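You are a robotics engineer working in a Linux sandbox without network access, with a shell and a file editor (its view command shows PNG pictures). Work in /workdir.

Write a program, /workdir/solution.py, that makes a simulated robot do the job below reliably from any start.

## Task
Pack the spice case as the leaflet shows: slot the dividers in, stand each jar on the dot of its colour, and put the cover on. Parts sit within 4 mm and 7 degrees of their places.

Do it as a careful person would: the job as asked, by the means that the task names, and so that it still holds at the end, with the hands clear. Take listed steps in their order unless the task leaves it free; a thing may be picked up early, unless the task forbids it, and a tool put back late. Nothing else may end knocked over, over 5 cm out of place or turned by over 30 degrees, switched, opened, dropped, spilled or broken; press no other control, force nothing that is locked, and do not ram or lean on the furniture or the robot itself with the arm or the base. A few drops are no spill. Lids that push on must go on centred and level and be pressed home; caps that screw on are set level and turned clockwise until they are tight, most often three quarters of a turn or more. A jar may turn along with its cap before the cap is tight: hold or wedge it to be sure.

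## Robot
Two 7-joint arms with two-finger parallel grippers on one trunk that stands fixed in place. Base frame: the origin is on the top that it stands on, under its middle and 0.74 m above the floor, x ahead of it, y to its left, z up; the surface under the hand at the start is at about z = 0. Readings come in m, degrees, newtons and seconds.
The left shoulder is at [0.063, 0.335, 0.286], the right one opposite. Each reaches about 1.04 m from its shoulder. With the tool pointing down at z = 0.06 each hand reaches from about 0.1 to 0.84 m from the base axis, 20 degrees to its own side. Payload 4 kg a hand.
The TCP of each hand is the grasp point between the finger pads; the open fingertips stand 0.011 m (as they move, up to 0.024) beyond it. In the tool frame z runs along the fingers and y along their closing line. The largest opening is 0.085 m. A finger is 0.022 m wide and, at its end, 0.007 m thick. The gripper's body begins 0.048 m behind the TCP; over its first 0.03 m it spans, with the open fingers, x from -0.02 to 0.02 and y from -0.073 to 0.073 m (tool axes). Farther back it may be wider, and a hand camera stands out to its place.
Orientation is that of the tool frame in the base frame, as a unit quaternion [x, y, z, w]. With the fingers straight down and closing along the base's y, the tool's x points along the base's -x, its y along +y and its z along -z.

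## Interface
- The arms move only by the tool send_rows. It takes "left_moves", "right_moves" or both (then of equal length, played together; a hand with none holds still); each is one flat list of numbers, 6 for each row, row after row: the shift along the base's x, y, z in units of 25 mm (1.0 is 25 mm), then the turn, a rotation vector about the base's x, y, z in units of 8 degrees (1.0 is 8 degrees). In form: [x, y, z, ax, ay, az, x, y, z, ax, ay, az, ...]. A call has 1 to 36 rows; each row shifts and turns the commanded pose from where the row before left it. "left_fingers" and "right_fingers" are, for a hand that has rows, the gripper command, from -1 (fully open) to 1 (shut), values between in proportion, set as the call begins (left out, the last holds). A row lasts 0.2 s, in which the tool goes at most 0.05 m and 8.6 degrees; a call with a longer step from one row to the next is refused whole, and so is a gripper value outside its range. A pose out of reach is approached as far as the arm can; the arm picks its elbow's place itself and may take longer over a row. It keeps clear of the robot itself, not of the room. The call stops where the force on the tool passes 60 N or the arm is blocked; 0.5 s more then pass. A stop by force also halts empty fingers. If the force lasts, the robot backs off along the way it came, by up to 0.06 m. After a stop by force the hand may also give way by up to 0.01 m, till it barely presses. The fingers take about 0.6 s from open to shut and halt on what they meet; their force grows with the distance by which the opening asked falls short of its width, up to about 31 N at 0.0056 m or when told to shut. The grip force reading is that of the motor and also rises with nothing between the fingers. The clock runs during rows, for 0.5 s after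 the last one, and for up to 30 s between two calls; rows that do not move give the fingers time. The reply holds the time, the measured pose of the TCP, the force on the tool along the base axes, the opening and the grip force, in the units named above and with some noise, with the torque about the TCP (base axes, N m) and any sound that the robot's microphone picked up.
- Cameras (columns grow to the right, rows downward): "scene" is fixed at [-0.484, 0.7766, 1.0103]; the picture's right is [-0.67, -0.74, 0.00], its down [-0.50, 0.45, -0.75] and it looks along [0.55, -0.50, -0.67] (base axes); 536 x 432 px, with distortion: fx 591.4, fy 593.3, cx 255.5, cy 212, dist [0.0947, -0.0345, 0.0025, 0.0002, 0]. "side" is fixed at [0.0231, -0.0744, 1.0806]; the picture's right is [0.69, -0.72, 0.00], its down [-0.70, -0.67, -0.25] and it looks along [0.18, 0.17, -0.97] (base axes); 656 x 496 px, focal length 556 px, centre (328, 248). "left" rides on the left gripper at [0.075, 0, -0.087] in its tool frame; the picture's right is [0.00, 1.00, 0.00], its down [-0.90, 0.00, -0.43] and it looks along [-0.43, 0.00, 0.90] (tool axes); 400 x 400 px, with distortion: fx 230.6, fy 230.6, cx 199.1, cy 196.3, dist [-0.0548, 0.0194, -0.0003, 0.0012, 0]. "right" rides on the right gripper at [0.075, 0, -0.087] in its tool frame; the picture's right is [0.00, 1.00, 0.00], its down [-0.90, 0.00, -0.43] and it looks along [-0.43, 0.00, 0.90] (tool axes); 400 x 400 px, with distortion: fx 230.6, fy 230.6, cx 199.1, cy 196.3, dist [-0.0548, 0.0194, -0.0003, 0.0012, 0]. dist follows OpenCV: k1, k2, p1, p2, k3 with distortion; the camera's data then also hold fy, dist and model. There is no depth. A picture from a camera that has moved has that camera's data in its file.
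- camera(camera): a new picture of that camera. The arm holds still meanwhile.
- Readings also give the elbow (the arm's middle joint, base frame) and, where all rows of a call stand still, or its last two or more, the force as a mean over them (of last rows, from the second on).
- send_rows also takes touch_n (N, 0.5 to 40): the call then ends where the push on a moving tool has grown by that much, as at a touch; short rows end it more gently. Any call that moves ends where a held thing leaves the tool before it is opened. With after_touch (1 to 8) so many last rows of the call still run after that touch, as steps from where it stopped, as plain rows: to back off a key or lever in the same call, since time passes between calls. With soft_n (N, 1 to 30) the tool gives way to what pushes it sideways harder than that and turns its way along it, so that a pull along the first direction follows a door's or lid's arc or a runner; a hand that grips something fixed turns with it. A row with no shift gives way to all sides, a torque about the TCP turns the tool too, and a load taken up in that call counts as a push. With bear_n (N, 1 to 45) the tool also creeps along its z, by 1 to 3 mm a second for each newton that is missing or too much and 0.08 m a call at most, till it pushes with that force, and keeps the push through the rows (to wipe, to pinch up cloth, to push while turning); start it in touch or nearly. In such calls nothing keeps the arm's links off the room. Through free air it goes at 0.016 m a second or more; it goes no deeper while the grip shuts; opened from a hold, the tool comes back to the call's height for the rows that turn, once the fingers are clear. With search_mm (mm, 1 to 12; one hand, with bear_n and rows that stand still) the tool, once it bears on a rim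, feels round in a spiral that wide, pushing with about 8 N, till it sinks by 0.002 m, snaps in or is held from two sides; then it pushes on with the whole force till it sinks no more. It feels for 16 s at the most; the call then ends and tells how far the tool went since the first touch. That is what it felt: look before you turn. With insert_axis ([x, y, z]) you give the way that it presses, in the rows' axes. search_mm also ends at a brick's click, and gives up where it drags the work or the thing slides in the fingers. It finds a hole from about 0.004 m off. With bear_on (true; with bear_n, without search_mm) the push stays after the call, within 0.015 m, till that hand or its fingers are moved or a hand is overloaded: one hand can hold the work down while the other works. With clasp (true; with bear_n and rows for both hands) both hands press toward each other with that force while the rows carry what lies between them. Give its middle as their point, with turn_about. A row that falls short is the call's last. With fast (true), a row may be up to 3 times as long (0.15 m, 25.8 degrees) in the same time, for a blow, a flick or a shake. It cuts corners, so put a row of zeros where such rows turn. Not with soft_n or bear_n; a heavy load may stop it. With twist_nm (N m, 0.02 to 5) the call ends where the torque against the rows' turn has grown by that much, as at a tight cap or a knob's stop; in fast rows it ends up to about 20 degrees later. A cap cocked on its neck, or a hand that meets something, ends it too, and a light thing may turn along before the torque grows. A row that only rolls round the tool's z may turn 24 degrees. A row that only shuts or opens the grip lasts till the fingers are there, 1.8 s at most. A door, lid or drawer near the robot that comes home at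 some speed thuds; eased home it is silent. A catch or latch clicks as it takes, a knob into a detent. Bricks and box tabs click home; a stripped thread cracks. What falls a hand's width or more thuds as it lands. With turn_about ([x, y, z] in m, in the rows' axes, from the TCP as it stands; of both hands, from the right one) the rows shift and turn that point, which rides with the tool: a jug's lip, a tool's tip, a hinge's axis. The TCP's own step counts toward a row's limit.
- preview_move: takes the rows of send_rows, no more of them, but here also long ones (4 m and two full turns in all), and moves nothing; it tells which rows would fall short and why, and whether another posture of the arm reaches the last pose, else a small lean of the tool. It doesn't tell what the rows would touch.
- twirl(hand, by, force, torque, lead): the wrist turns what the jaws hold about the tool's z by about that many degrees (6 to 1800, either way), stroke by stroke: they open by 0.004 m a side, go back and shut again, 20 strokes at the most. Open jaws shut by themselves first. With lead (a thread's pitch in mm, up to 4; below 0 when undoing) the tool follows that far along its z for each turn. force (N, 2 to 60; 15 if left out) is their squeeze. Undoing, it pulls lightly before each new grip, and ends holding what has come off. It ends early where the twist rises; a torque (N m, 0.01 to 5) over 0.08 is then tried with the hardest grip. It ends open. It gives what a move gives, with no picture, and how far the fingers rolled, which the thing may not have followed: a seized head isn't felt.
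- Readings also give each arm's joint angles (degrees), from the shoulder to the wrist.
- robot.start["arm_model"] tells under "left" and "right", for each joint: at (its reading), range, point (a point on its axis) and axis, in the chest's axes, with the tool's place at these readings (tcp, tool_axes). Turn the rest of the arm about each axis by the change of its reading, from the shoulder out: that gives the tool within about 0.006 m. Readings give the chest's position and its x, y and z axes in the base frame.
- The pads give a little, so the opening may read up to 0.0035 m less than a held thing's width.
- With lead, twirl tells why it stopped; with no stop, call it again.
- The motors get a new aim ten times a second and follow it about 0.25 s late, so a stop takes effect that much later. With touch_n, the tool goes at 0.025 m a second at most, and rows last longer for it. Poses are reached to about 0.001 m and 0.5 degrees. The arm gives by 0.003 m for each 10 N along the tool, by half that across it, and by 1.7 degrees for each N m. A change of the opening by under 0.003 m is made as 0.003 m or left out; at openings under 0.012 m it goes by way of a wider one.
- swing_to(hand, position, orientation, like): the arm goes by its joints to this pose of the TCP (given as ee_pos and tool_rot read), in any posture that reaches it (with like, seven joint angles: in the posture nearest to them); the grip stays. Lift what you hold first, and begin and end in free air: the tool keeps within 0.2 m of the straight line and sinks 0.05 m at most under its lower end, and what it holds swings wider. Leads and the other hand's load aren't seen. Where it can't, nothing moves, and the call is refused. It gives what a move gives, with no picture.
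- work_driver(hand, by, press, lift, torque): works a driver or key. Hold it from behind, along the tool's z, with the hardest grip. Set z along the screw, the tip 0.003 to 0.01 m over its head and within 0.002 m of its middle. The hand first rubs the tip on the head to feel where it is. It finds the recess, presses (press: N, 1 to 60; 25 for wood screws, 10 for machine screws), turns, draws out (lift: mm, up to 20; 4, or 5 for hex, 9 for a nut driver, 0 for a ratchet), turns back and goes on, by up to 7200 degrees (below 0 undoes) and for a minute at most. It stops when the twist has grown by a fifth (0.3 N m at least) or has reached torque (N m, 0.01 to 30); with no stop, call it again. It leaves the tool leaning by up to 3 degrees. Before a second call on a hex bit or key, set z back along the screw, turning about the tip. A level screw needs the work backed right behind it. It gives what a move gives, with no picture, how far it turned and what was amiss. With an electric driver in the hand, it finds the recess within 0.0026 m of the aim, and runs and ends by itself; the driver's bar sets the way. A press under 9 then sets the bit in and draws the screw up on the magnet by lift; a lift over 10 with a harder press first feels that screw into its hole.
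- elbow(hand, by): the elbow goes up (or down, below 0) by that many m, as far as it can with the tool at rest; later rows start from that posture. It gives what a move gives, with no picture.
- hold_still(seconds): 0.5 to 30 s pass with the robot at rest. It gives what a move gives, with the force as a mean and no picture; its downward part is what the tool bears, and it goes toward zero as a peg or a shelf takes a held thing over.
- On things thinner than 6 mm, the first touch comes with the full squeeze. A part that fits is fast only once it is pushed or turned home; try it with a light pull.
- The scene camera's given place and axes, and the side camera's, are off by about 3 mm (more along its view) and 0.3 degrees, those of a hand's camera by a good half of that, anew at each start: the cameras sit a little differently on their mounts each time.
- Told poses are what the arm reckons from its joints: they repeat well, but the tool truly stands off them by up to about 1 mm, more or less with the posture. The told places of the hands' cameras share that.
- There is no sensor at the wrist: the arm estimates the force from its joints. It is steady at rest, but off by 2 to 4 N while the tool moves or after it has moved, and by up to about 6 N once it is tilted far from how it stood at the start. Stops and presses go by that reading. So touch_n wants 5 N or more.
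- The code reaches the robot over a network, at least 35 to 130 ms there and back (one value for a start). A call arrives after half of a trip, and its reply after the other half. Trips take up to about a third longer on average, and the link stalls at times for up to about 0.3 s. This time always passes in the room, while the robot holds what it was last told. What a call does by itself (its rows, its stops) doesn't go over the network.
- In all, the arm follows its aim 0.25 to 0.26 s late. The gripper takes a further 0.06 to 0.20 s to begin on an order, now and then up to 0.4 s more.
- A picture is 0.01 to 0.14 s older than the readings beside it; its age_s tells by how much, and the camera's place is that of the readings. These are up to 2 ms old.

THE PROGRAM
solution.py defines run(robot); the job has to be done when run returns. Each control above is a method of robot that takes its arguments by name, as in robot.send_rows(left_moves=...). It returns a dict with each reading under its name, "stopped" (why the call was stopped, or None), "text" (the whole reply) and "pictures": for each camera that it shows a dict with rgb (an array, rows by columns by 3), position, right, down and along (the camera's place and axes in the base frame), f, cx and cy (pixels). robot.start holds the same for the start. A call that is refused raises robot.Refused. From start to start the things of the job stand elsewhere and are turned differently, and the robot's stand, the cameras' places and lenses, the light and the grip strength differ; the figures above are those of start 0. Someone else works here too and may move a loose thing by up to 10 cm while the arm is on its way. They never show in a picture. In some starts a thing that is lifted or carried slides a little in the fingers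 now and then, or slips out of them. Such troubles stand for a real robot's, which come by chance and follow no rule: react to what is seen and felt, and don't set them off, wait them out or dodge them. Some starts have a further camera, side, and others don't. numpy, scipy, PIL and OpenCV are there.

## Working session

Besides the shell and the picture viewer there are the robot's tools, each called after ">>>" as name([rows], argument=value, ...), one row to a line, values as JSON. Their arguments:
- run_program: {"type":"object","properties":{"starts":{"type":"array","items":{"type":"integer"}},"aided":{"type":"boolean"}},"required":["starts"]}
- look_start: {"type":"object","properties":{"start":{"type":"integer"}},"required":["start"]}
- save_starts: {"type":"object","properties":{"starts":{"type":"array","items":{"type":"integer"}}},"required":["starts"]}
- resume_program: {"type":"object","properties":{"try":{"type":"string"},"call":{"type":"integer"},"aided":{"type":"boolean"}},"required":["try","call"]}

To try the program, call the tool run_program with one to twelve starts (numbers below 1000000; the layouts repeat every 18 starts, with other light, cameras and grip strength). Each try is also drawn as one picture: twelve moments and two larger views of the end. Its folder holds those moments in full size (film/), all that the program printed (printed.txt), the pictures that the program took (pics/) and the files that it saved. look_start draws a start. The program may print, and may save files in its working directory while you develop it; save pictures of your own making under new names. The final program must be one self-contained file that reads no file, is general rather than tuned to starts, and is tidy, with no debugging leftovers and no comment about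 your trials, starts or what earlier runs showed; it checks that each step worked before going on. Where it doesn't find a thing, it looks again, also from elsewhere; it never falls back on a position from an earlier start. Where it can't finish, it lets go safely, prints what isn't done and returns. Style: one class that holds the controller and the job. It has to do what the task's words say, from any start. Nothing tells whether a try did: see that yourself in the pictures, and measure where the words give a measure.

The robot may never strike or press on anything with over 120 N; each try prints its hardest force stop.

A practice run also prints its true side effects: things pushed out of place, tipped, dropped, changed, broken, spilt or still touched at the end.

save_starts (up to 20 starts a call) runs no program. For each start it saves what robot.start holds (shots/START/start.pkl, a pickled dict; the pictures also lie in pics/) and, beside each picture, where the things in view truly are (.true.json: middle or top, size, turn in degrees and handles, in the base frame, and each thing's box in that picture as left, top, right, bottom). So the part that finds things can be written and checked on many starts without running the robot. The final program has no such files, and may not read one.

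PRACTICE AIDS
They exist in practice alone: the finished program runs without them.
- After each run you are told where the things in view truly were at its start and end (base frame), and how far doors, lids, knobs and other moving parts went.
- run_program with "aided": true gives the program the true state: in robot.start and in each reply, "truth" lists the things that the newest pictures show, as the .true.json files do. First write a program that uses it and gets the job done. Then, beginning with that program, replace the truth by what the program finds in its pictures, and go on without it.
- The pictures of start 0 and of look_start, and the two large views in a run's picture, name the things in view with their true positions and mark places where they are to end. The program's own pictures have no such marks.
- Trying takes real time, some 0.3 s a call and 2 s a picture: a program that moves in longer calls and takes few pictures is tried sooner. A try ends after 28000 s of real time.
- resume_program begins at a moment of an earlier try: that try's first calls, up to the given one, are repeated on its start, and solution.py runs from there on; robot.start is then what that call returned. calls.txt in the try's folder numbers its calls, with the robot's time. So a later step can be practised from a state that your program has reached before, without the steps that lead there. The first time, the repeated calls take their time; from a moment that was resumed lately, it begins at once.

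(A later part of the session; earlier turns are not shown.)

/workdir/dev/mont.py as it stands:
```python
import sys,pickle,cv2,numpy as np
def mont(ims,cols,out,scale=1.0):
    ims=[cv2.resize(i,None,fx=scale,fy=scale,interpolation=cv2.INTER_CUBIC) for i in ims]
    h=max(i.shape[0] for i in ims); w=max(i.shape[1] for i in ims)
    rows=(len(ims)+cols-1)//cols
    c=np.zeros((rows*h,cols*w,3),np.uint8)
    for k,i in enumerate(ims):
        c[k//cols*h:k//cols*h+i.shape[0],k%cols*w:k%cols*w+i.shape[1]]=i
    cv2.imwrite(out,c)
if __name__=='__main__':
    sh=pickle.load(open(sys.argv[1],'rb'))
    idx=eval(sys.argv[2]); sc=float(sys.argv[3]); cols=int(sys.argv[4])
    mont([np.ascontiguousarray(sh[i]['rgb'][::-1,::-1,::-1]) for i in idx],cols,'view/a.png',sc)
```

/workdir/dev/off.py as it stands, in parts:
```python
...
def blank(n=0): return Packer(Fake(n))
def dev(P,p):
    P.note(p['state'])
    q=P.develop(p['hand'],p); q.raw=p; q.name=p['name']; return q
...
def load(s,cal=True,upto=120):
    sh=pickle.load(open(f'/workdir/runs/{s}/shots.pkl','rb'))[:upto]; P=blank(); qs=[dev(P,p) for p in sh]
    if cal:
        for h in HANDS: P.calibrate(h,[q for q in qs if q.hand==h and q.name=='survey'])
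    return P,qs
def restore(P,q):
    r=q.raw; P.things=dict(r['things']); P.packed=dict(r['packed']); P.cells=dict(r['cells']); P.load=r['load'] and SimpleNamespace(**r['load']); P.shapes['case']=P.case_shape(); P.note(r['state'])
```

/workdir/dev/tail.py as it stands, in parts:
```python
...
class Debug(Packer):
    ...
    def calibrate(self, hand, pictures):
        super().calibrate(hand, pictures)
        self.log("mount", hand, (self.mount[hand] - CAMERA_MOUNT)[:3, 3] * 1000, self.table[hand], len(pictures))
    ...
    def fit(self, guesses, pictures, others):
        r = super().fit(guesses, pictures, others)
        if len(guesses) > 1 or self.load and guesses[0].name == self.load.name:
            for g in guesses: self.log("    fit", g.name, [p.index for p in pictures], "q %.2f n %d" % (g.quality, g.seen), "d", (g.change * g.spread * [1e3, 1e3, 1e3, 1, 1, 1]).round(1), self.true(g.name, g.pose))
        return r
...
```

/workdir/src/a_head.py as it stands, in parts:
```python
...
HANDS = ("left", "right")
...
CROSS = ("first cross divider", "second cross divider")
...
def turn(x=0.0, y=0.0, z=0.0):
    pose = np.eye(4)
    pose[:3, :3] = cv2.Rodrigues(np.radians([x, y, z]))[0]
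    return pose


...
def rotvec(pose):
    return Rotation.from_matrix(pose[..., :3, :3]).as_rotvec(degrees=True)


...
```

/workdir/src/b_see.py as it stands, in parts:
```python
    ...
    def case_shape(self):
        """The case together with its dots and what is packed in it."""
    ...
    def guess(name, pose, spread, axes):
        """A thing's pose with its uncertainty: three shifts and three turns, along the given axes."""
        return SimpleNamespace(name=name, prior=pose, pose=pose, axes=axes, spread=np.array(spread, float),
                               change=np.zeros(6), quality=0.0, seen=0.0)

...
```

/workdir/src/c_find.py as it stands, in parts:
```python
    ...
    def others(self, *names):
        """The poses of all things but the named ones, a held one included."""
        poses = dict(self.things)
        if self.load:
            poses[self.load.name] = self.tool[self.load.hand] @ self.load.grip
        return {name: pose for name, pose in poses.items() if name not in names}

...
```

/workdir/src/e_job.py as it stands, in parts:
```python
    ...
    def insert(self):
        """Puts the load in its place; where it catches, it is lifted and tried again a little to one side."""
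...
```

```bash
cd /workdir; cat dev/v1.py; cat dev/off.py | head -80; cat > dev/t48.py <<'E'
import pickle,sys
S=pickle.load(open("runs/022_start151/shots.pkl","rb"))
for i in (123,129,131,132,133):
    print(i,S[i]["call"],S[i]["hand"])
    for t in S[i]["truth"]:
        if any(k in t["name"] for k in ("divider","jar","case")): print("  ",t["name"],t["centre"],t["tilt"],t["yaw"])
E
OMP_NUM_THREADS=1 timeout 200 python dev/t48.py | head -80; OMP_NUM_THREADS=1 timeout 200 python dev/v1.py 022_start151 129 130 131 132
```

```text
import sys; sys.path.insert(0,'dev')
from off import *
run=sys.argv[1]; idx=[int(a) for a in sys.argv[2:]]
sh=pickle.load(open(f'/workdir/runs/{run}/shots.pkl','rb'))
ims=[]
for i in idx:
    p=sh[i]; im=cv2.resize((255*(undist(p)/255.)**0.8).astype(np.uint8),None,fx=1.5,fy=1.5,interpolation=cv2.INTER_CUBIC)[::-1,::-1].copy()
    cv2.putText(im,f"{i} {p['hand']} {p['name']} c{p['call']}",(5,20),0,0.6,(0,0,255),2); ims.append(im)
n=min(3,len(ims))
while len(ims)%n: ims.append(np.zeros_like(ims[0]))
cv2.imwrite('view/v.png',np.vstack([np.hstack(ims[i:i+n]) for i in range(0,len(ims),n)]))
import pickle,cv2,numpy as np,sys,glob,time,os
sys.path.insert(0,'/workdir/dev')
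np.set_printoptions(precision=2,suppress=True,linewidth=200)
src=''.join(open(f).read() for f in sorted(glob.glob('/workdir/src/*.py')))
exec(compile(src,'core','exec'))
from mont import mont
class Fake:
    Refused=ValueError
    def __init__(s,n=0): s.start=pickle.load(open(f'/workdir/shots/{n}/start.pkl','rb'))
def blank(n=0): return Packer(Fake(n))
def dev(P,p):
    P.note(p['state'])
    q=P.develop(p['hand'],p); q.raw=p; q.name=p['name']; return q
def truth(p):
    out={};tilt={};k=0
    for t in p['truth'] or []:
        n=t['name']; c=np.array(t['centre'])
        if n=='spice case': key,h='case',.025
        elif n=='spice case cover': key,h='cover',.0375
        elif n=='long divider': key,h=n,.022
        elif n=='cross divider': key,h=CROSS[k],.022; k+=1
        elif 'leaflet' in n: out['leaflet']=shift(c[0]-0.0965,c[1],0); tilt['leaflet']=0; continue
        elif n.endswith(' jar'): key,h=n[:-4],.035
        else: continue
        out[key]=shift(*c)@turn(z=t['yaw'])@shift(z=-h); tilt[key]=t['tilt']
    return out,tilt
def undist(p):
    K=np.array([[p['f'],0,p['cx']-.5],[0,p['f'],p['cy']-.5],[0,0,1]])
    return cv2.undistort(np.ascontiguousarray(p['rgb'][:,:,::-1]),K,np.array(p['dist']))
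def draw(P,q,poses,scale=2,crop=None,gamma=0.8,others=None):
    im=cv2.resize((255*(undist(q.raw)/255.)**gamma).astype(np.uint8),None,fx=scale,fy=scale,interpolation=cv2.INTER_CUBIC)
    for n,T in poses.items():
        pts,_=P.outline(n,T,q,{k:v for k,v in {**(others or {}),**poses}.items() if k!=n})
        if len(pts)==0: continue
        for u in P.project(q,pts)[0]:
            cv2.circle(im,tuple(np.round(((u+.5)*scale-.5)*16).astype(int)),16,(255,255,0) if n!='case' else (0,255,0),-1,cv2.LINE_AA,4)
    if crop is not None:
        c=P.project(q,np.array([crop[0]]))[0][0]; r=crop[1]
        c=np.clip(c,r,400-r); a=np.round((c-r)*scale).astype(int); im=im[a[1]:a[1]+int(2*r*scale),a[0]:a[0]+int(2*r*scale)]
    return np.ascontiguousarray(im[::-1,::-1])
RUNS=['006_start0','007_start19','007_start20','007_start22','007_start24','007_start27','007_start28']
def load(s,cal=True,upto=120):
    sh=pickle.load(open(f'/workdir/runs/{s}/shots.pkl','rb'))[:upto]; P=blank(); qs=[dev(P,p) for p in sh]
    if cal:
        for h in HANDS: P.calibrate(h,[q for q in qs if q.hand==h and q.name=='survey'])
    return P,qs
def restore(P,q):
    r=q.raw; P.things=dict(r['things']); P.packed=dict(r['packed']); P.cells=dict(r['cells']); P.load=r['load'] and SimpleNamespace(**r['load']); P.shapes['case']=P.case_shape(); P.note(r['state'])
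123 440 left
   spice case [0.371, 0.055, 0.025] 0 87.0
   long divider [0.371, 0.056, 0.026] 0 -93.0
   cross divider [0.373, 0.084, 0.026] 1 176.0
   cross divider [0.369, 0.028, 0.026] 0 7.0
   turmeric jar [0.34, -0.002, 0.039] 0 86.0
   paprika jar [0.342, 0.055, 0.039] 0 167.0
   mint jar [0.346, 0.114, 0.039] 0 20.0
   salt jar [0.396, -0.003, 0.039] 0 106.0
   pepper jar [0.188, -0.304, 0.04] 18 107.0
   sumac jar [0.402, 0.109, 0.039] 0 133.0
   spice case cover [0.451, 0.328, 0.047] 0 170.0
   spice case leaflet [0.605, 0.02, 0.133] 0 -90.0
   jar board [0.345, -0.27, 0.005] 0 -90.0
   divider board [0.338, 0.312, 0.013] 0 -95.0
129 463 right
   spice case [0.371, 0.055, 0.025] 0 87.0
   long divider [0.371, 0.056, 0.026] 0 -93.0
   cross divider [0.373, 0.084, 0.026] 1 176.0
   cross divider [0.369, 0.028, 0.026] 0 7.0
   turmeric jar [0.34, -0.002, 0.039] 0 86.0
   paprika jar [0.342, 0.055, 0.039] 0 167.0
   mint jar [0.346, 0.114, 0.039] 0 20.0
   salt jar [0.396, -0.003, 0.039] 0 106.0
   pepper jar [0.399, 0.054, 0.117] 0 -90.0
   sumac jar [0.402, 0.109, 0.039] 0 133.0
   spice case cover [0.451, 0.328, 0.047] 0 170.0
   spice case leaflet [0.605, 0.02, 0.133] 0 -90.0
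   divider board [0.338, 0.312, 0.013] 0 -95.0
   jar board [0.345, -0.27, 0.005] 0 -90.0
131 469 right
   spice case [0.371, 0.055, 0.025] 0 87.0
   long divider [0.371, 0.056, 0.026] 0 -93.0
   cross divider [0.373, 0.084, 0.026] 1 176.0
   cross divider [0.37, 0.028, 0.026] 0 7.0
   turmeric jar [0.34, -0.002, 0.039] 0 86.0
   paprika jar [0.342, 0.055, 0.039] 0 167.0
   mint jar [0.346, 0.114, 0.039] 0 20.0
   salt jar [0.396, -0.003, 0.039] 0 106.0
   pepper jar [0.4, 0.054, 0.083] 0 -90.0
   sumac jar [0.402, 0.109, 0.039] 0 133.0
   spice case cover [0.451, 0.328, 0.047] 0 170.0
   spice case leaflet [0.605, 0.02, 0.133] 0 -90.0
   divider board [0.338, 0.312, 0.013] 0 -95.0
   jar board [0.345, -0.27, 0.005] 0 -90.0
132 470 left
   spice case [0.371, 0.055, 0.025] 0 87.0
   long divider [0.371, 0.056, 0.026] 0 -93.0
   cross divider [0.373, 0.084, 0.026] 1 176.0
   cross divider [0.37, 0.028, 0.026] 0 7.0
   turmeric jar [0.34, -0.002, 0.039] 0 86.0
   paprika jar [0.342, 0.055, 0.039] 0 167.0
   mint jar [0.346, 0.114, 0.039] 0 20.0
   salt jar [0.396, -0.003, 0.039] 0 106.0
   pepper jar [0.4, 0.054, 0.083] 0 -90.0
   sumac jar [0.402, 0.109, 0.039] 0 133.0
   spice case cover [0.451, 0.328, 0.047] 0 170.0
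   spice case leaflet [0.605, 0.02, 0.133] 0 -90.0
   divider board [0.338, 0.312, 0.013] 0 -95.0
   jar board [0.345, -0.27, 0.005] 0 -90.0
133 473 right
   spice case [0.371, 0.055, 0.025] 0 87.0
   long divider [0.371, 0.056, 0.026] 0 -93.0
   cross divider [0.373, 0.084, 0.026] 1 176.0
   cross divider [0.37, 0.028, 0.026] 0 7.0
   turmeric jar [0.34, -0.002, 0.039] 0 86.0
   paprika jar [0.342, 0.055, 0.039] 0 167.0
   mint jar [0.346, 0.114, 0.039] 0 20.0
   salt jar [0.396, -0.003, 0.039] 0 106.0
   pepper jar [0.399, 0.051, 0.117] 0 -90.0
   sumac jar [0.402, 0.109, 0.039] 0 133.0
   spice case cover [0.451, 0.328, 0.047] 0 170.0
   spice case leaflet [0.605, 0.02, 0.133] 0 -90.0
   divider board [0.338, 0.312, 0.013] 0 -95.0
   jar board [0.345, -0.27, 0.005] 0 -90.0
```

```bash
cd /workdir; grep -v '    refine\|    fit\|swing\|watch\|lower 0 7 OK\|take True' runs/022_start151/log.txt | awk '$1<=445' | cut -c1-170 | tail -75; grep -n "def check_square" -B22 -A22 src/d_move.py
```

```text
 30   72   find rack (0.340 0.311 0.011 t0 y-95) err [-0.4 -0.6 -1.6] tilt 0 yaw -0.1
 30   72   find tray (0.345 -0.271 0.004 t0 y-90) err [-0.4 -0.6 -1. ] tilt 0 yaw -0.0
 30   72   find basket (0.344 0.596 0.045 t0 y0) err [-0.6  3.9 -0.3] tilt 0 yaw -90.0
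 30   72   find long divider (0.304 0.314 0.031 t1 y-95) err [-0.8 -0.6 -0.3] tilt 0 yaw -0.3
 30   72   find first cross divider (0.241 0.388 0.030 t1 y-95) err [-1.3 -0.7 -1. ] tilt 0 yaw +0.0
 30   72   find second cross divider (0.228 0.253 0.030 t0 y-95) err [-1.8 -1.  -1.1] tilt 0 yaw +0.1
 30   72   find mint (0.253 -0.226 0.044 t1 y-65) err [-0.3 -0.1  0.1] tilt 0 yaw +0.0
 30   72   find paprika (0.196 -0.041 0.035 t0 y65) err [-0.4 -0.8  0.1] tilt 0 yaw +0.0
 30   72   find turmeric (0.417 -0.158 0.044 t0 y85) err [-0.2 -0.5  0.2] tilt 0 yaw +0.0
 30   72   find sumac (0.258 -0.475 0.035 t1 y-83) err [-0.1  0.3 -0.2] tilt 0 yaw +0.0
 30   72   find pepper (0.188 -0.304 0.040 t17 y-180) err [ 0.2 -0.   0.2] tilt 18 yaw +0.0
 30   72   find salt (0.557 -0.443 0.035 t1 y-106) err [-0.5 -0.4 -0.3] tilt 0 yaw +0.0
 30   72 fence 0.795
 30   72 fence -0.555
 30   72 dots True {'mint': (np.float64(-1.0), np.float64(-0.5)), 'paprika': (np.float64(0.0), np.float64(-0.5)), 'turmeric': (np.float64(1.0), np.float64(-0.5)), 'sumac'
 32   99 PLAN long divider left cost 2.04 lean 12/12 roll 74/120 w 0.003 goal [0.37 0.05 0.  ] 11.3s
 56  132   misfit long divider side 0.3 high 35.5 turn 0.2
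 59  136   misfit long divider side 0.2 high -0.2 turn 0.9
 64  142   misfit long divider side 0.1 high 0.2 turn 0.2
 68  156 PLAN first cross divider left cost 1.98 lean 18/18 roll 43/27 w 0.003 goal [0.37 0.08 0.  ] 2.2s
 92  188   misfit first cross divider side 1.0 high 34.1 turn 0.4
 95  191   misfit first cross divider side 0.8 high 0.8 turn 1.5
100  196   misfit first cross divider side 1.0 high 1.0 turn 1.3
104  205 PLAN second cross divider left cost 2.21 lean 18/18 roll -42/32 w 0.003 goal [0.37 0.03 0.  ] 2.7s
126  234   misfit second cross divider side 0.3 high 34.9 turn 0.3
129  238   misfit second cross divider side 0.3 high 0.9 turn 1.4
134  243   misfit second cross divider side 0.1 high 1.7 turn 0.9
138  264 PLAN paprika right cost 0.69 lean 0/0 roll -65/-59 w 0.036 goal [0.34 0.06 0.  ] 12.7s
152  286 INJECT paprika 9 9 [0.34 0.06 0.13]
154  288   TRAVEL FAILED right [0.34 0.06 0.13] [0.34 0.06 0.13] [24.5, 43.7, -49.4, 93.4, 36.7, 60.7, -89.0]
154  288 SLIPPED paprika [0.34 0.06 0.13]
157  295 REVIEW paprika [0.34 0.06 0.09]
193  362   find paprika (0.340 0.059 0.040 t0 y-19) err [-0.1 -0.1  1. ] tilt 0 yaw +0.0
193  362   misfit first cross divider side 0.0 high 0.0 turn 0.0
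193  362   misfit second cross divider side 0.0 high 0.0 turn 0.0
193  362   truth paprika jar [0.34, 0.059, 0.039] 0 166.0
193  362   misfit paprika side 3.6 high 0.3 turn 0.3
195  384 PLAN paprika left cost 1.27 lean 0/0 roll -125/-125 w 0.036 goal [0.34 0.06 0.01] 15.8s
215  409   misfit paprika side 1.0 high 0.1 turn 0.1
220  415   misfit paprika side 1.0 high 0.2 turn 0.4
224  436 PLAN mint right cost 0.73 lean 12/12 roll -46/-42 w 0.036 goal [0.35 0.11 0.  ] 11.9s
245  466   misfit mint side 0.8 high 0.0 turn 0.2
250  471   misfit mint side 0.5 high -0.4 turn 0.4
252  474 PLAN turmeric right cost 0.88 lean 0/0 roll -27/-25 w 0.036 goal [ 0.34 -0.    0.  ] 10.5s
272  511   misfit turmeric side 1.4 high 0.2 turn 0.4
277  515   misfit turmeric side 1.4 high 0.3 turn 0.5
279  518 PLAN sumac right cost 0.83 lean 1/0 roll 6/-27 w 0.036 goal [0.4  0.11 0.  ] 3.3s
301  557   misfit sumac side 0.3 high 0.3 turn 1.1
306  562   misfit sumac side 0.7 high -0.2 turn 0.7
308  565 PLAN salt right cost 1.05 lean 1/0 roll -32/-34 w 0.036 goal [ 0.39 -0.01  0.  ] 3.2s
322  593 INJECT salt 14 17 [ 0.42 -0.07  0.18]
323  594   SOUND heard: thud
324  595   TRAVEL FAILED right [ 0.39 -0.01  0.16] [ 0.42 -0.07  0.18] [4.9, 34.3, -48.6, 97.8, 29.2, 60.9, -60.7]
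324  595 SLIPPED salt [ 0.42 -0.07  0.18]
327  601 REVIEW salt [ 0.42 -0.07  0.13]
361  661   find salt (0.415 -0.067 0.036 t0 y153) err [-0.6 -0.1  0.8] tilt 0 yaw +0.0
361  661   misfit first cross divider side 0.0 high 0.0 turn 0.0
361  661   misfit second cross divider side 0.0 high 0.0 turn 0.0
361  661   truth salt jar [0.416, -0.067, 0.035] 0 118.0
362  661 PLAN salt right cost 1.16 lean 0/0 roll 83/116 w 0.036 goal [ 0.39 -0.01  0.  ] 12.2s
374  698   stop: stopped in row 7 (right hand): the held thing left the tool; the commanded pose is now the measured one touch None
374  698   SOUND heard: thud
374  698   TRAVEL FAILED right [ 0.39 -0.01  0.16] [ 0.39 -0.01  0.16] [4.1, 59.5, -83.1, 94.2, 59.7, 82.1, 21.5]
374  698 SLIPPED salt [ 0.39 -0.01  0.16]
377  704 REVIEW salt [ 0.39 -0.01  0.11]
410  767   find case (0.371 0.056 0.025 t0 y-93) err [0.2 0.6 0.3] tilt 0 yaw -0.3
410  767   find salt (0.397 0.004 0.040 t0 y89) err [-0.5 -0.   1.1] tilt 0 yaw +0.0
410  767   misfit first cross divider side 0.0 high 0.0 turn 0.0
410  767   misfit second cross divider side 0.0 high 0.0 turn 0.0
410  767   truth salt jar [0.397, 0.004, 0.039] 0 106.0
410  767   misfit salt side 6.9 high 0.5 turn 0.1
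412  794 PLAN salt left cost 1.40 lean 0/0 roll 56/57 w 0.036 goal [ 0.4 -0.   0. ] 23.9s
436  827   misfit salt side 0.3 high 0.3 turn 0.1
441  831   misfit salt side 0.2 high 0.2 turn 0.3
444  839 PLAN pepper right cost 2.57 lean 20/36 roll -7/107 w 0.036 goal [0.4  0.05 0.  ] 3.6s
233-                self.overview += [self.look(hand) for view in SURVEY[hand] if self.travel(hand, self.view_pose(*view))]
234-                self.park(hand)
235-
236-    def review(self, place, lost=None):
237-        """Looks over the table and closely at a place; finds a lost thing anew, and whatever else is not where it was."""
238-        self.things.pop(lost, None)
239-        self.look_over_table()
240-        pictures = self.look_round(place, 0.32, 3) + self.overview
241-        for name in sorted(THINGS, key=lambda name: name == lost != "case"):
242-            if name in self.packed or self.load and name == self.load.name:
243-                continue
244-            guess = self.refine(name, self.things[name], pictures) if name in self.things else None
245-            if guess and guess.quality > 0.56 and (guess.likely or name == "rack"):
246-                self.things[name], self.sources[name] = guess.pose, pictures
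247-            elif name == lost:
248-                self.find(name, pictures, np.repeat(place[:2], 2) + (-0.2, 0.2, -0.2, 0.2)) or self.find(name, pictures)
249-            elif not guess or guess.seen > 40:
250-                self.find(name, pictures)
251-        for name in CROSS:
252-            if name in self.packed and "case" in self.things and not self.load:
253-                self.check_square(name, pictures)
254-
255:    def check_square(self, name, pictures):
256-        """Counts a cross divider as loose again if it has been knocked askew and a hand can get at it."""
257-        place = self.things["case"] @ self.packed.pop(name)
258-        self.shapes["case"] = self.case_shape()
259-        guesses = [self.fit([self.guess(name, place @ turn(z=z), (0.0007, 0.0007, 0.0005, 0.5, 0.5, 3), place)],
260-                            pictures, self.others())[0] for z in range(-16, 17, 8)]
261-        best = max(guesses, key=lambda guess: guess.quality)
262-        self.things[name], self.sources[name] = best.pose, pictures
263-        if best.quality < 0.48 or near(best.pose, place, 0.005, 5) or not self.options(name, self.places(name)):
264-            self.things[name] = place
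265-            self.in_place(name)
266-
267-    def search(self, name):
268-        """Looks for a thing closely, all over the table, if it is missing."""
269-        spots = [slot[:2, 3] for slot in self.slots(name)[:1]] + list(itertools.product((0.18, 0.5), (-0.45, -0.15, 0.15, 0.45)))
270-        for x, y in spots:
271-            if name not in self.things:
272-                self.find(name, self.look_round(np.array([x, y, 0]), 0.34, 2), (x - 0.25, x + 0.25, y - 0.25, y + 0.25))
273-        if name not in self.things:
274-            raise RuntimeError(f"the {name} is nowhere to be seen")
275-
276-    def survey(self):
277-        """Calibrates the hand cameras, finds the things and reads the colours of the case's dots."""
```

View /workdir/view/v.png

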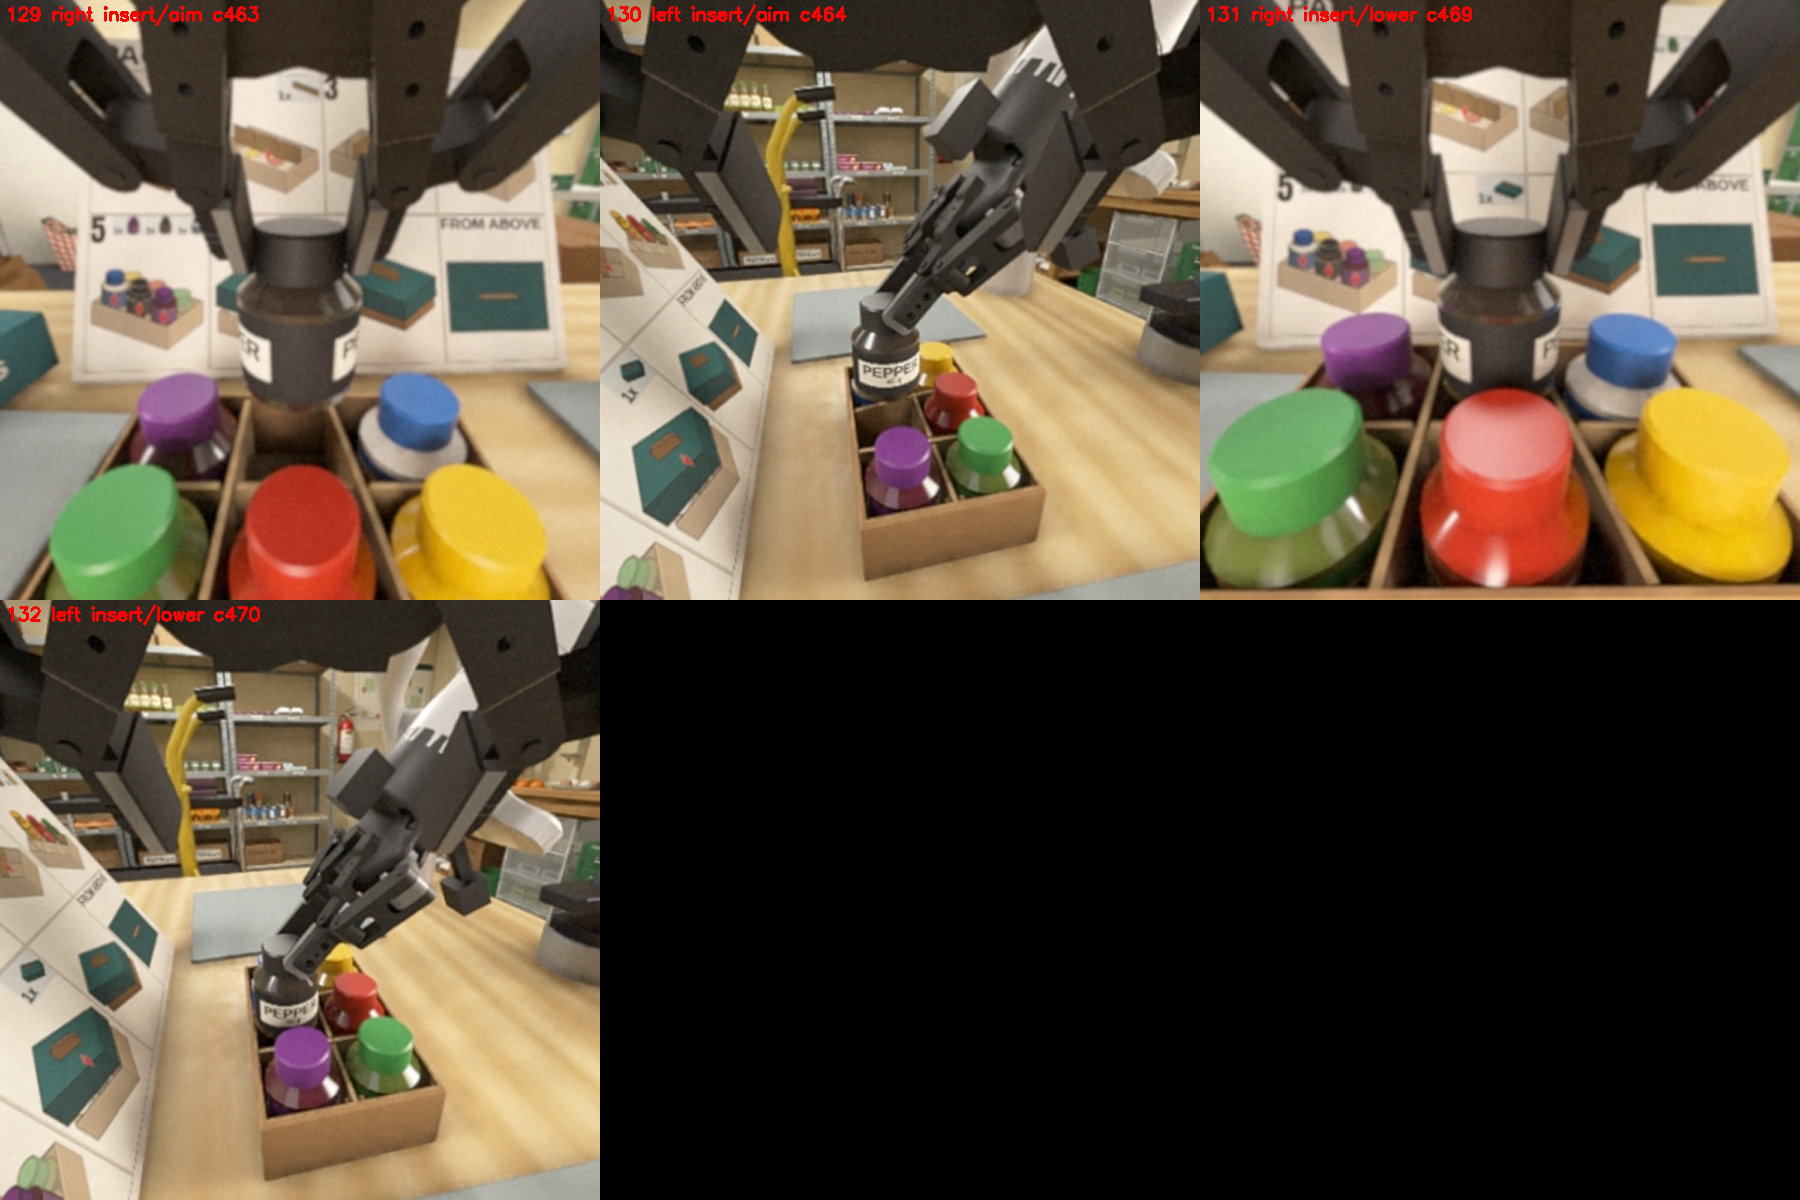

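```bash
cd /workdir; cat src/a_head.py | sed -n 1,188p
```

```text
"""Packs the spice case: dividers in, each jar on the dot of its colour, cover on.

Poses are 4 x 4 matrices in the base frame; lengths are in metres, angles in degrees.
A thing's own frame has its origin in the middle of its bottom, x along its length and z up.
"""
import itertools
from collections import Counter
from types import SimpleNamespace

import cv2
import numpy as np
from numpy.linalg import inv, norm
from scipy.ndimage import gaussian_filter
from scipy.optimize import linear_sum_assignment
from scipy.spatial import KDTree
from scipy.spatial.transform import Rotation

HANDS = ("left", "right")
OTHER = {"left": "right", "right": "left"}
SIDE = {"left": 1, "right": -1}
UP = np.array([0.0, 0.0, 1.0])

# The robot: largest opening, TCP to wrist, the arm's two links, and a posture with the elbow up.
OPEN = 0.085
WRIST = 0.309
UPPER_ARM = 0.4208
FOREARM = 0.3143
POSTURE = [-15, 5, 0, 100, 0, 75, -45]
# Hands and loads cross the table above this height.
CRUISE = 0.105

# The case: pitch of its cells, and heights of its floor, its rim, the packed jars and the cover's lower edge.
CELL = 0.057
FLOOR = 0.004
RIM = 0.05
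CAPS = 0.074
COVER_SEAT = 0.0275
CELLS = [(i * CELL, j * CELL) for j in (0.5, -0.5) for i in (1, 0, -1)]

LONG = "long divider"
CROSS = ("first cross divider", "second cross divider")
DIVIDERS = (*CROSS, LONG)
HALF_LENGTH = {LONG: 0.083, **dict.fromkeys(CROSS, 0.0545)}
JARS = ("mint", "paprika", "turmeric", "sumac", "pepper", "salt")
# The leaflet's steps; within a step the order is free.
STEPS = ((LONG,), CROSS, JARS[:3], JARS[3:], ("cover",))
# The rack is the board with slots in which the dividers come, the tray the plain board for the jars.
THINGS = ("leaflet", "case", "cover", "rack", "tray", "basket", LONG, *CROSS, *JARS)
SLOTS = {LONG: [(0, -0.035, 0.009)], **dict.fromkeys(CROSS, [(-0.068, -0.105, 0.009), (0.068, -0.105, 0.009)])}

# Where the hands look from to see the whole table: target, distance, heading and slope of the view.
SURVEY = {"left": [((0.37, 0.48, 0), 0.44, 70, 30), ((0.27, 0.4, 0), 0.42, 200, 30),
                   ((0.27, 0.2, 0), 0.4, 195, 32), ((0.42, 0.3, 0), 0.45, -90, 12),
                   ((0.35, 0.03, 0), 0.42, -90, 18)],
          "right": [((0.25, -0.15, 0), 0.44, 105, 30), ((0.4, -0.3, 0), 0.44, -135, 30),
                    ((0.25, -0.2, 0), 0.44, -90, 30), ((0.35, -0.4, 0), 0.44, -45, 30),
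                    ((0.4, -0.45, 0), 0.44, -150, 30)]}
TABLE = (-0.05, 0.75, -0.75, 0.75)

# Middle and tolerance of log(red / green) and log(blue / green) against the table top,
# and of the log brightness against the bright parts of the picture.
COLOURS = {"mint": ((-0.82, -0.3, -0.6), (0.36, 0.36, 1.6)),
           "paprika": ((1.08, 0.1, -0.4), (0.52, 0.36, 1.6)),
           "turmeric": ((0.15, -1.5, -0.2), (0.28, 0.85, 1.5)),
           "sumac": ((0.5, 1.02, -0.8), (0.36, 0.45, 1.5)),
           "pepper": ((-0.1, 0.32, -2.0), (0.25, 0.3, 1.0)),
           "salt": ((-0.72, 0.9, -0.6), (0.34, 0.3, 1.5)),
           "teal": ((-0.7, 0.4, -0.8), (0.25, 0.17, 1.2)),
           "walnut": ((0.2, -0.14, -0.7), (0.12, 0.2, 0.9)),
           "birch": ((0.05, -0.1, -0.7), (0.14, 0.2, 1.2)),
           "white": ((-0.13, 0.28, 0.15), (0.1, 0.12, 0.45)),
           "cream": ((-0.11, 0.21, -0.1), (0.09, 0.1, 0.5)),
           "grey": ((-0.22, 0.34, -0.5), (0.12, 0.15, 0.7)),
           "table": ((0, 0, -0.2), (0.13, 0.22, 0.8)),
           "ground": ((-0.07, 0.12, -0.2), (0.3, 0.45, 1.0))}


def shift(x=0.0, y=0.0, z=0.0):
    pose = np.eye(4)
    pose[:3, 3] = x, y, z
    return pose


def turn(x=0.0, y=0.0, z=0.0):
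    pose = np.eye(4)
    pose[:3, :3] = cv2.Rodrigues(np.radians([x, y, z]))[0]
    return pose


def apply(pose, points):
    return np.asarray(points) @ np.swapaxes(pose[..., :3, :3], -1, -2) + pose[..., None, :3, 3]


def rotvec(pose):
    return Rotation.from_matrix(pose[..., :3, :3]).as_rotvec(degrees=True)


def unit(vectors):
    return vectors / np.maximum(norm(vectors, axis=-1, keepdims=True), 1e-9)


def angle(a, b):
    return np.degrees(np.arccos(np.clip((a * b).sum(-1), -1, 1)))


def swing(a, b):
    """The shortest rotation vector that turns direction a into direction b."""
    return unit(np.cross(a, b)) * angle(a, b)[..., None]


def heading(vectors):
    return np.degrees(np.arctan2(vectors[..., 1], vectors[..., 0]))


def wrap(degrees):
    return (degrees + 180) % 360 - 180


def near(a, b, distance, degrees):
    return norm(a[:3, 3] - b[:3, 3]) < distance and norm(rotvec(a @ inv(b))) < degrees


def middle(pose):
    """A point inside a thing."""
    return apply(pose, [(0, 0, 0.03)])[0]


def excess(value, scale):
    """A cost that begins where a value passes zero."""
    return (np.maximum(value, 0) / scale) ** 2


def loop(corners):
    return list(zip(corners, corners[1:] + corners[:1]))


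def rectangle(x, y, z):
    return [(x, y, z), (-x, y, z), (-x, -y, z), (x, -y, z)]


def box_edges(x, y, low, high):
    bottom, top = rectangle(x, y, low), rectangle(x, y, high)
    return loop(bottom) + loop(top) + list(zip(bottom, top))


def circle(radius, z, x=0.0, y=0.0, count=28):
    return [(x + radius * np.cos(a), y + radius * np.sin(a), z) for a in np.arange(count) * 2 * np.pi / count]


def fingertip(opening):
    """How far the fingertips stand beyond the TCP."""
    return 0.024 - 0.013 * (opening / OPEN) ** 2.4


DOWN = turn(y=180)
UPSIDE_DOWN = shift(z=0.044) @ turn(x=180)
CAMERA_MOUNT = shift(0.075, 0, -0.0872) @ turn(y=-25.5) @ turn(z=90)
HOME = {hand: shift(0.35, SIDE[hand] * 0.36, 0.3) @ turn(z=180 + SIDE[hand] * 60) @ DOWN for hand in HANDS}


class Packer:
    """Sees with the hand cameras, plans for both arms and packs the case."""

    def __init__(self, robot):
        self.robot = robot
        self.random = np.random.default_rng(0)
        self.things = {}  # poses of the loose things that have been found
        self.sources = {}  # the pictures in which each was found
        self.packed = {}  # poses of the packed things in the case's frame
        self.cells = {}  # each jar's place in the case's frame
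        self.load = None  # what a hand holds, and how
        self.watched = None  # the pose of the holding hand that the free hand is watching
        self.overview = []  # the latest pictures of the whole table
        self.first_overview = []
        self.fences = []  # solids that fill the room beside the table
        self.cleared = Counter()  # how often one thing has been moved for the sake of another
        self.missed = []  # tool poses at which a grasp has failed
        self.shapes = {name: self.shape(name) for name in (*THINGS, "pads") if name != "case"}
        self.shapes["case"] = self.case_shape()
        self.grips = {name: self.kinds_of_grip(name) for step in STEPS for name in step}
        self.mount = {hand: CAMERA_MOUNT for hand in HANDS}
        self.table = {hand: np.array([0.19, -0.4, 0]) for hand in HANDS}
        self.tool, self.width, self.elbow, self.joints = {}, {}, {}, {}
        self.note(robot.start)
        model = robot.start["arm_model"]
        self.shoulder = {hand: np.add(robot.start["chest position"], model[hand]["point"][1]) for hand in HANDS}
        self.roll_sense = {hand: -np.sign(np.dot(model[hand]["axis"][6], model[hand]["tool_axes"][2])) for hand in HANDS}
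```

```bash
cd /workdir; sed -n 1,135p src/b_see.py; sed -n 214,228p src/e_job.py
```

```text
    # ------------------------------------------------------------------ shapes

    @staticmethod
    def shape(name):
        """A thing in its own frame: solids (boxes and cylinders), edges, round sides and groups of colour marks."""
        def marked(look, points):
            return [(look, point) for point in points]

        solids, edges, sides, marks = [], [], [], []
        if name == "cover":
            solids = [(shift(z=0.0238), (0.092, 0.0635, 0.0238)), (shift(z=0.06), (0.03, 0.003, 0.014))]
            edges = box_edges(0.0918, 0.0633, 0, 0.0476) + loop(rectangle(0.028, 0.003, 0.074))[::2]
            edges += loop(rectangle(0.035, 0.003, 0.0476))
            marks = [marked("teal", rectangle(0.085, 0.056, 0.047) + rectangle(0.085, 0.02, 0.047)
                            + rectangle(0.03, 0.056, 0.047) + rectangle(0.085, 0.056, 0.008)),
                     marked("no teal", rectangle(0.11, 0.03, 0.025) + rectangle(0.05, 0.082, 0.025)
                            + [(x, 0, 0.064) for x in (-0.02, -0.01, 0, 0.01, 0.02)])]
        elif name == "leaflet":
            slope = turn(y=28.4)
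            solids = [(slope @ shift(0.003, 0, 0.15), (0.003, 0.21, 0.151)), (shift(0.13, 0, 0.06), (0.06, 0.21, 0.06))]
            edges = loop(list(apply(slope @ shift(z=0.15) @ turn(y=90), rectangle(0.15, 0.21, 0))))
            heights = (0.008, 0.1, 0.2)
            marks = [marked("white", apply(slope, [(0, y, z) for y in (-0.2, -0.1, 0, 0.1, 0.2) for z in heights])),
                     marked("no white", [(-0.02, y, 0) for y in (-0.15, -0.05, 0.05, 0.15)]
                            + list(apply(slope, [(0, y, z) for y in (-0.23, 0.23) for z in heights])))]
        elif name == "basket":
            solids, edges = [(shift(z=0.045), (0.145, 0.11, 0.045))], box_edges(0.145, 0.11, 0, 0.09)[:8]
            marks = [marked("cream", [(x, -0.106, z) for x in (-0.12, -0.06, 0) for z in (0.05, 0.08)])]
        elif name in ("rack", "tray"):
            solids, edges = [(shift(z=0.004), (0.135, 0.14, 0.004))], loop(rectangle(0.135, 0.14, 0.009))
            marks = [marked("grey", [(x, y, 0.008) for x in (-0.12, -0.06, 0, 0.06, 0.12) for y in (-0.125, -0.06, -0.01, 0.125)]),
                     marked("no grey", rectangle(0.15, 0.1, 0) + rectangle(0.15, 0.03, 0) + rectangle(0.07, 0.155, 0))]
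            if name == "rack":
                marks.insert(0, [])
                for slot, half in zip(SLOTS[LONG] + SLOTS[CROSS[0]], (0.05, 0.033, 0.033)):
                    solids.append((shift(*slot) @ shift(z=0.008), (half, 0.008, 0.008)))
                    edges += list(apply(shift(*slot), box_edges(half, 0.008, 0, 0.016)[4:]))
                    marks[0] += marked("birch", [np.add(slot, (x * half, 0, 0.034)) for x in (-1.3, -0.5, 0.5, 1.3)])
        elif name == "pads":
            for s in (-1, 1):
                edges += [((0.0102, s * 0.0432, 0.0085), (0.0102, s * 0.049, 0.0085)),
                          ((0.0072, s * 0.04235, 0.0105), (-0.005, s * 0.04235, 0.0105)),
                          ((-0.0108, s * 0.0425, 0.0035), (-0.0108, s * 0.0425, -0.0225)),
                          ((0.0112, s * 0.0489, 0.0045), (0.0112, s * 0.0489, -0.0235)),
                          ((0.0112, s * 0.04375, 0.0045), (0.0112, s * 0.04375, -0.0235)),
                          ((0.0112, s * 0.044, -0.0266), (0.0112, s * 0.0485, -0.0266))]
        elif name in DIVIDERS:
            half = HALF_LENGTH[name]
            solids = [(shift(z=0.022), (half, 0.0015, 0.022))]
            notches = [(x, 0.024, 0.04) for x in (-CELL / 2, CELL / 2)] if name == LONG else [(0, 0.004, 0.02)]
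            edges = box_edges(half, 0.0015, 0, 0.044) + [((x + dx, y, low), (x + dx, y, high)) for x, low, high in notches
                                                         for dx in (-0.002, 0.002) for y in (-0.0015, 0.0015)]
            marks = [marked("birch", [(x, 0, z) for x in np.linspace(0.008 - half, half - 0.008, 6) for z in (0.02, 0.036)])]
        else:
            solids = [(shift(z=0.0235), (0.025, 0.021)), (shift(z=0.046), (0.021, 0.0025)), (shift(z=0.06), (0.018, 0.01))]
            rings = [(0.01645, 0.07), (0.018, 0.0687), (0.018, 0.0528)] + [(0.025, z) for z in (0.0444, 0.041, 0.0075, 0.003)]
            for radius, z in rings:
                edges += loop(circle(radius, z))
            sides = [(0.025, 0.004, 0.044), (0.018, 0.054, 0.068)]
            marks = [marked(name, circle(0.011, 0.063, count=7) + circle(0.017, 0.036, count=3) + circle(0.017, 0.01, count=3)),
                     marked("no " + name, circle(0.045, 0.035, count=8) + circle(0.034, 0.07, count=4))]
            if name == "pepper":
                marks.append(marked("ground", circle(0.05, 0.01, count=8)))
        return SimpleNamespace(solids=solids, edges=np.array(edges), sides=sides, marks=marks)

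    def case_shape(self):
        """The case together with its dots and what is packed in it."""
        solids = [(shift(s * 0.0858, 0, RIM / 2), (0.00175, 0.059, RIM / 2)) for s in (-1, 1)]
        solids += [(shift(0, s * 0.0573, RIM / 2), (0.0875, 0.00175, RIM / 2)) for s in (-1, 1)]
        solids += [(shift(z=FLOOR / 2), (0.0875, 0.059, FLOOR / 2))] + self.solids(self.packed)
        outer = box_edges(0.0875, 0.059, 0, RIM)
        edges = outer[:4] + outer[8:] + loop(rectangle(0.0862, 0.0577, RIM)) + box_edges(0.084, 0.0555, FLOOR, RIM)
        for name in set(DIVIDERS) & set(self.packed):
            edges += list(apply(self.packed[name], self.shapes[name].edges))
        walls = rectangle(0.085, 0.03, 0.03) + rectangle(0.06, 0.056, 0.03) + rectangle(0.02, 0.056, 0.03)
        dots = []
        for look, cell in self.cells.items() or [("dot", cell) for cell in CELLS]:
            edges += loop(circle(0.0165, FLOOR, *cell, 20))
            look, height = (look, CAPS - 0.005) if look in self.packed else ("deep " + look, FLOOR)
            dots += [(look, point) for point in circle(0.009, height, *cell, 3)]
        return SimpleNamespace(solids=solids, edges=np.array(edges), sides=[],
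                               marks=[[("walnut", point) for point in walls], dots])

    @staticmethod
    def hand_balls(opening):
        """Balls (x, y, z, radius) in the tool frame that cover the wrist, the camera and the fingers."""
        end, half = fingertip(opening), opening / 2
        balls = [(0, 0, -z, 0.042) for z in (0.125, 0.16, 0.2, 0.24, 0.28, 0.32)]
        balls += [(0.083, 0, -0.1, 0.022), (0.055, 0, -0.115, 0.014), (-0.04, 0, -0.097, 0.025), (0, 0, -0.07, 0.024)]
        for s in (-1, 1):
            balls += [(x, s * (half + 0.0035), end - z, 0.004) for x in (-0.007, 0.007) for z in (0.004, 0.012)]
            balls += [(x, s * (half + 0.007), end - 0.024, 0.007) for x in (-0.004, 0.004)]
            balls += [(x, s * (half + 0.016), end - 0.047, 0.013) for x in (-0.006, 0.006)]
            balls += [(0, s * (0.036 + 0.22 * opening), end - 0.07, 0.02), (0, s * 0.05, -0.075, 0.02),
                      (0.06, s * 0.025, -0.157, 0.025)]
        return np.array(balls)

    @staticmethod
    def hand_solids(tool, opening):
        """Solids that cover the wrist, the camera and the fingers."""
        end, half = fingertip(opening), opening / 2
        solids = [(shift(z=-0.078), (0.022, 0.062, 0.032)), (shift(z=-0.24), (0.045, 0.14)),
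                  (shift(0.0675, 0, -0.1315), (0.0375, 0.05, 0.0535)), (shift(-0.035, 0, -0.097), (0.03, 0.025, 0.025))]
        for s in (-1, 1):
            solids += [(shift(0, s * (half + 0.0045), end - 0.019), (0.0115, 0.005, 0.0195)),
                       (shift(0, s * (half + 0.012), end - 0.03), (0.009, 0.007, 0.018)),
                       (shift(0, s * (half * 0.8 + 0.03), end - 0.062), (0.02, 0.026, 0.024))]
        return [(tool @ place, size) for place, size in solids]

    def solids(self, poses):
        return [(pose @ place, size) for name, pose in poses.items() for place, size in self.shapes[name].solids]

    @staticmethod
    def gap(points, solids):
        """How far each point lies outside the nearest solid."""
        gap = np.full(points.shape[:-1], np.inf)
        for pose, size in solids:
            local = np.abs((points - pose[:3, 3]) @ pose[:3, :3])
            if len(size) == 2:
                local = np.stack([norm(local[..., :2], axis=-1), local[..., 2]], -1)
            over = local - size
            gap = np.minimum(gap, norm(np.maximum(over, 0), axis=-1) + np.minimum(over.max(-1), 0))
        return gap

    # ------------------------------------------------------------------ pictures

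    def develop(self, hand, shot):
        """An undistorted picture in log colours, with the tool's pose and both grippers' solids."""
        lens = np.array([[shot["f"], 0, shot["cx"] - 0.5], [0, shot["f"], shot["cy"] - 0.5], [0, 0, 1]])
        taken = lens.copy()
        taken[1, 1] = shot.get("fy", shot["f"])
        maps = cv2.initUndistortRectifyMap(taken, np.array(shot.get("dist", np.zeros(5))), None, lens,
                                           shot["rgb"].shape[1::-1], cv2.CV_32FC1)
        rgb = cv2.remap(shot["rgb"].astype(np.float32), *maps, cv2.INTER_CUBIC, borderMode=cv2.BORDER_REPLICATE).clip(0)
        axes = Rotation.from_matrix(np.array([shot["right"], shot["down"], shot["along"]]).T).as_matrix()
        return None

    def clearing(self, name):
        """A plan that moves a jar or the cover to a free spot: one close to a thing or its place, or the thing itself."""
        outline = self.load_balls(name, np.eye(4))[::3, :3]
        points = np.vstack([apply(self.things[name], outline), apply(self.places(name)[0], outline)])
        gaps = {other: 0.02 if other == name else self.gap(points, self.solids({other: pose})).min()
                for other, pose in self.things.items() if other in (*JARS, "cover")}
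        for other in sorted(gaps, key=lambda other: (self.cleared[other, name], gaps[other])):
            goals = self.free_places(other, points) if gaps[other] < 0.07 and self.cleared[other, name] < 3 else []
            plan = goals and self.plan(other, goals)
            if plan:
                self.cleared[other, name] += 1
                return plan
        return None
```

```bash
cd /workdir; cat > dev/t49.py <<'E'
import sys; sys.path.insert(0,'dev')
from off import *
run=sys.argv[1]
sh=pickle.load(open(f'/workdir/runs/{run}/shots.pkl','rb')); P=blank()
sv=[dev(P,p) for p in sh if p['name']=='survey']
for h in HANDS: P.calibrate(h,[q for q in sv if q.hand==h])
# groups of review shots
groups=[];cur=[]
for i,p in enumerate(sh):
    if 'review' in p['name']: cur.append(i)
    elif cur: groups.append(cur);cur=[]
if cur: groups.append(cur)
for g in groups[:int(sys.argv[2]) if len(sys.argv)>2 else 4]:
    nxt=sh[min(g[-1]+1,len(sh)-1)]
    qs=[dev(P,sh[i]) for i in g]
    q=dev(P,nxt); restore(P,q); P.load=None
    for name in CROSS:
        if name not in P.packed: continue
        keep=P.packed.pop(name); P.shapes['case']=P.case_shape(); place=P.things['case']@keep
        t=time.time()
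        gs=[P.fit([P.guess(name,place@turn(z=z),(0.0007,0.0007,0.0005,0.5,0.5,3),place)],qs,P.others())[0] for z in range(-16,17,8)]
        tr=[t for t in sh[g[-1]]['truth']+nxt['truth'] if t['name']=='cross divider']; tc=[t for t in sh[g[-1]]['truth']+nxt['truth'] if t['name']=='spice case'][0]
        t0=min(tr,key=lambda t:norm(np.array(t['centre'])[:2]-place[:2,3]))
        print(run,sh[g[-1]]['call'],len(P.packed),name[:5],'true %+.0f'%((t0['yaw']-tc['yaw'])%180-90),' '.join('%+.1f:%.2f'%(rotvec(inv(place)@x.pose)[2],x.quality) for x in gs),'n',gs[2].seen,'%.1fs'%(time.time()-t))
        P.packed[name]=keep; P.shapes['case']=P.case_shape()
E
export OMP_NUM_THREADS=1; (timeout 500 python dev/t49.py 022_start151 5 > /tmp/a.txt 2>&1 &  timeout 500 python dev/t49.py 022_start144 5 > /tmp/b.txt 2>&1; wait); cat /tmp/a.txt /tmp/b.txt; (timeout 250 python dev/t49.py 022_start149 4 > /tmp/a.txt 2>&1 &  timeout 250 python dev/t49.py 022_start155 4 > /tmp/b.txt 2>&1; wait); cat /tmp/a.txt /tmp/b.txt
```

```text
022_start151 193 2 first true +0 -6.3:0.45 -0.3:0.79 -0.1:0.76 -0.1:0.76 +9.1:0.46 n 219.20309193406447 1.6s
022_start151 193 2 secon true +0 -5.4:0.53 -0.2:0.72 -0.1:0.76 -0.0:0.72 +6.8:0.46 n 195.97883958260576 0.9s
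022_start151 361 6 first true -1 -11.2:0.42 -4.8:0.48 -0.1:0.63 +4.6:0.52 +16.2:0.45 n 135.40951003907725 3.5s
022_start151 361 6 secon true -1 -9.4:0.48 -2.9:0.55 -0.1:0.63 +4.2:0.53 +9.6:0.47 n 182.38822937734795 2.8s
022_start151 410 6 first true -1 -9.3:0.44 -4.3:0.54 -0.7:0.60 +4.1:0.50 +17.2:0.42 n 150.7936064321158 1.9s
022_start151 410 6 secon true +9 -15.8:0.48 -10.3:0.46 +5.3:0.51 +9.5:0.60 +10.0:0.59 n 125.17273329704682 1.8s
022_start151 564 7 first true -1 -11.3:0.35 -0.8:0.66 -0.4:0.67 +4.1:0.53 +13.1:0.41 n 70.04928566257219 0.9s
022_start151 564 7 secon true +10 -15.3:0.44 -11.4:0.44 +4.7:0.51 +10.1:0.60 +10.8:0.59 n 89.32902175048152 0.8s
022_start151 684 7 first true -1 -12.1:0.37 -0.8:0.68 -0.4:0.70 +3.7:0.51 +15.7:0.42 n 68.50767757890166 1.7s
022_start151 684 7 secon true +10 -16.3:0.42 -12.1:0.46 +5.2:0.50 +10.0:0.60 +10.8:0.60 n 90.69279516640415 1.4s
022_start144 220 2 first true +0 -10.3:0.40 +0.2:0.86 +0.2:0.86 +0.3:0.86 +6.5:0.46 n 234.82002950198716 1.2s
022_start144 311 2 first true +0 -7.8:0.47 +0.3:0.84 +0.3:0.84 +0.4:0.84 +7.2:0.48 n 221.04801670640438 2.0s
022_start144 426 2 first true +0 -10.2:0.45 -2.5:0.61 +0.4:0.74 +2.2:0.64 +7.4:0.51 n 209.86593511565448 2.7s
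022_start144 541 2 first true +0 -8.5:0.46 +0.3:0.84 +0.5:0.82 +0.5:0.84 +5.3:0.53 n 192.4892805242117 2.8s
022_start144 636 2 first true +0 -9.7:0.43 +0.3:0.82 +0.3:0.85 +0.4:0.84 +5.5:0.52 n 187.2083022552182 1.0s
022_start149 249 4 first true -10 -10.0:0.58 -9.6:0.60 -7.3:0.47 +12.0:0.37 +15.4:0.37 n 225.40493226126011 0.9s
022_start149 249 4 secon true +0 -9.4:0.37 +0.3:0.71 +0.3:0.71 +0.4:0.71 +21.0:0.35 n 247.09925462908458 1.1s
022_start155 247 4 first true +0 -14.7:0.41 -0.1:0.71 +0.1:0.71 +0.2:0.71 +15.5:0.32 n 126.60547846876209 1.0s
022_start155 247 4 secon true +1 -5.0:0.49 +0.1:0.74 +0.2:0.74 +0.3:0.74 +15.4:0.40 n 177.0438838986691 1.2s
022_start155 324 5 first true +0 -16.3:0.42 -0.5:0.73 -0.3:0.74 -0.2:0.74 +12.9:0.38 n 164.02404936604407 1.4s
022_start155 324 5 secon true +1 -8.2:0.45 +0.3:0.73 +0.4:0.73 +0.5:0.72 +14.5:0.42 n 175.83968519116755 0.9s
022_start155 496 8 first true +0 -13.2:0.25 -9.3:0.26 -0.6:0.24 +7.5:0.24 +16.3:0.24 n 175.2178048659786 1.4s
022_start155 496 8 secon true +1 -15.8:0.26 -9.6:0.26 +2.5:0.26 +3.3:0.27 +17.1:0.24 n 151.64318323079542 0.9s
```

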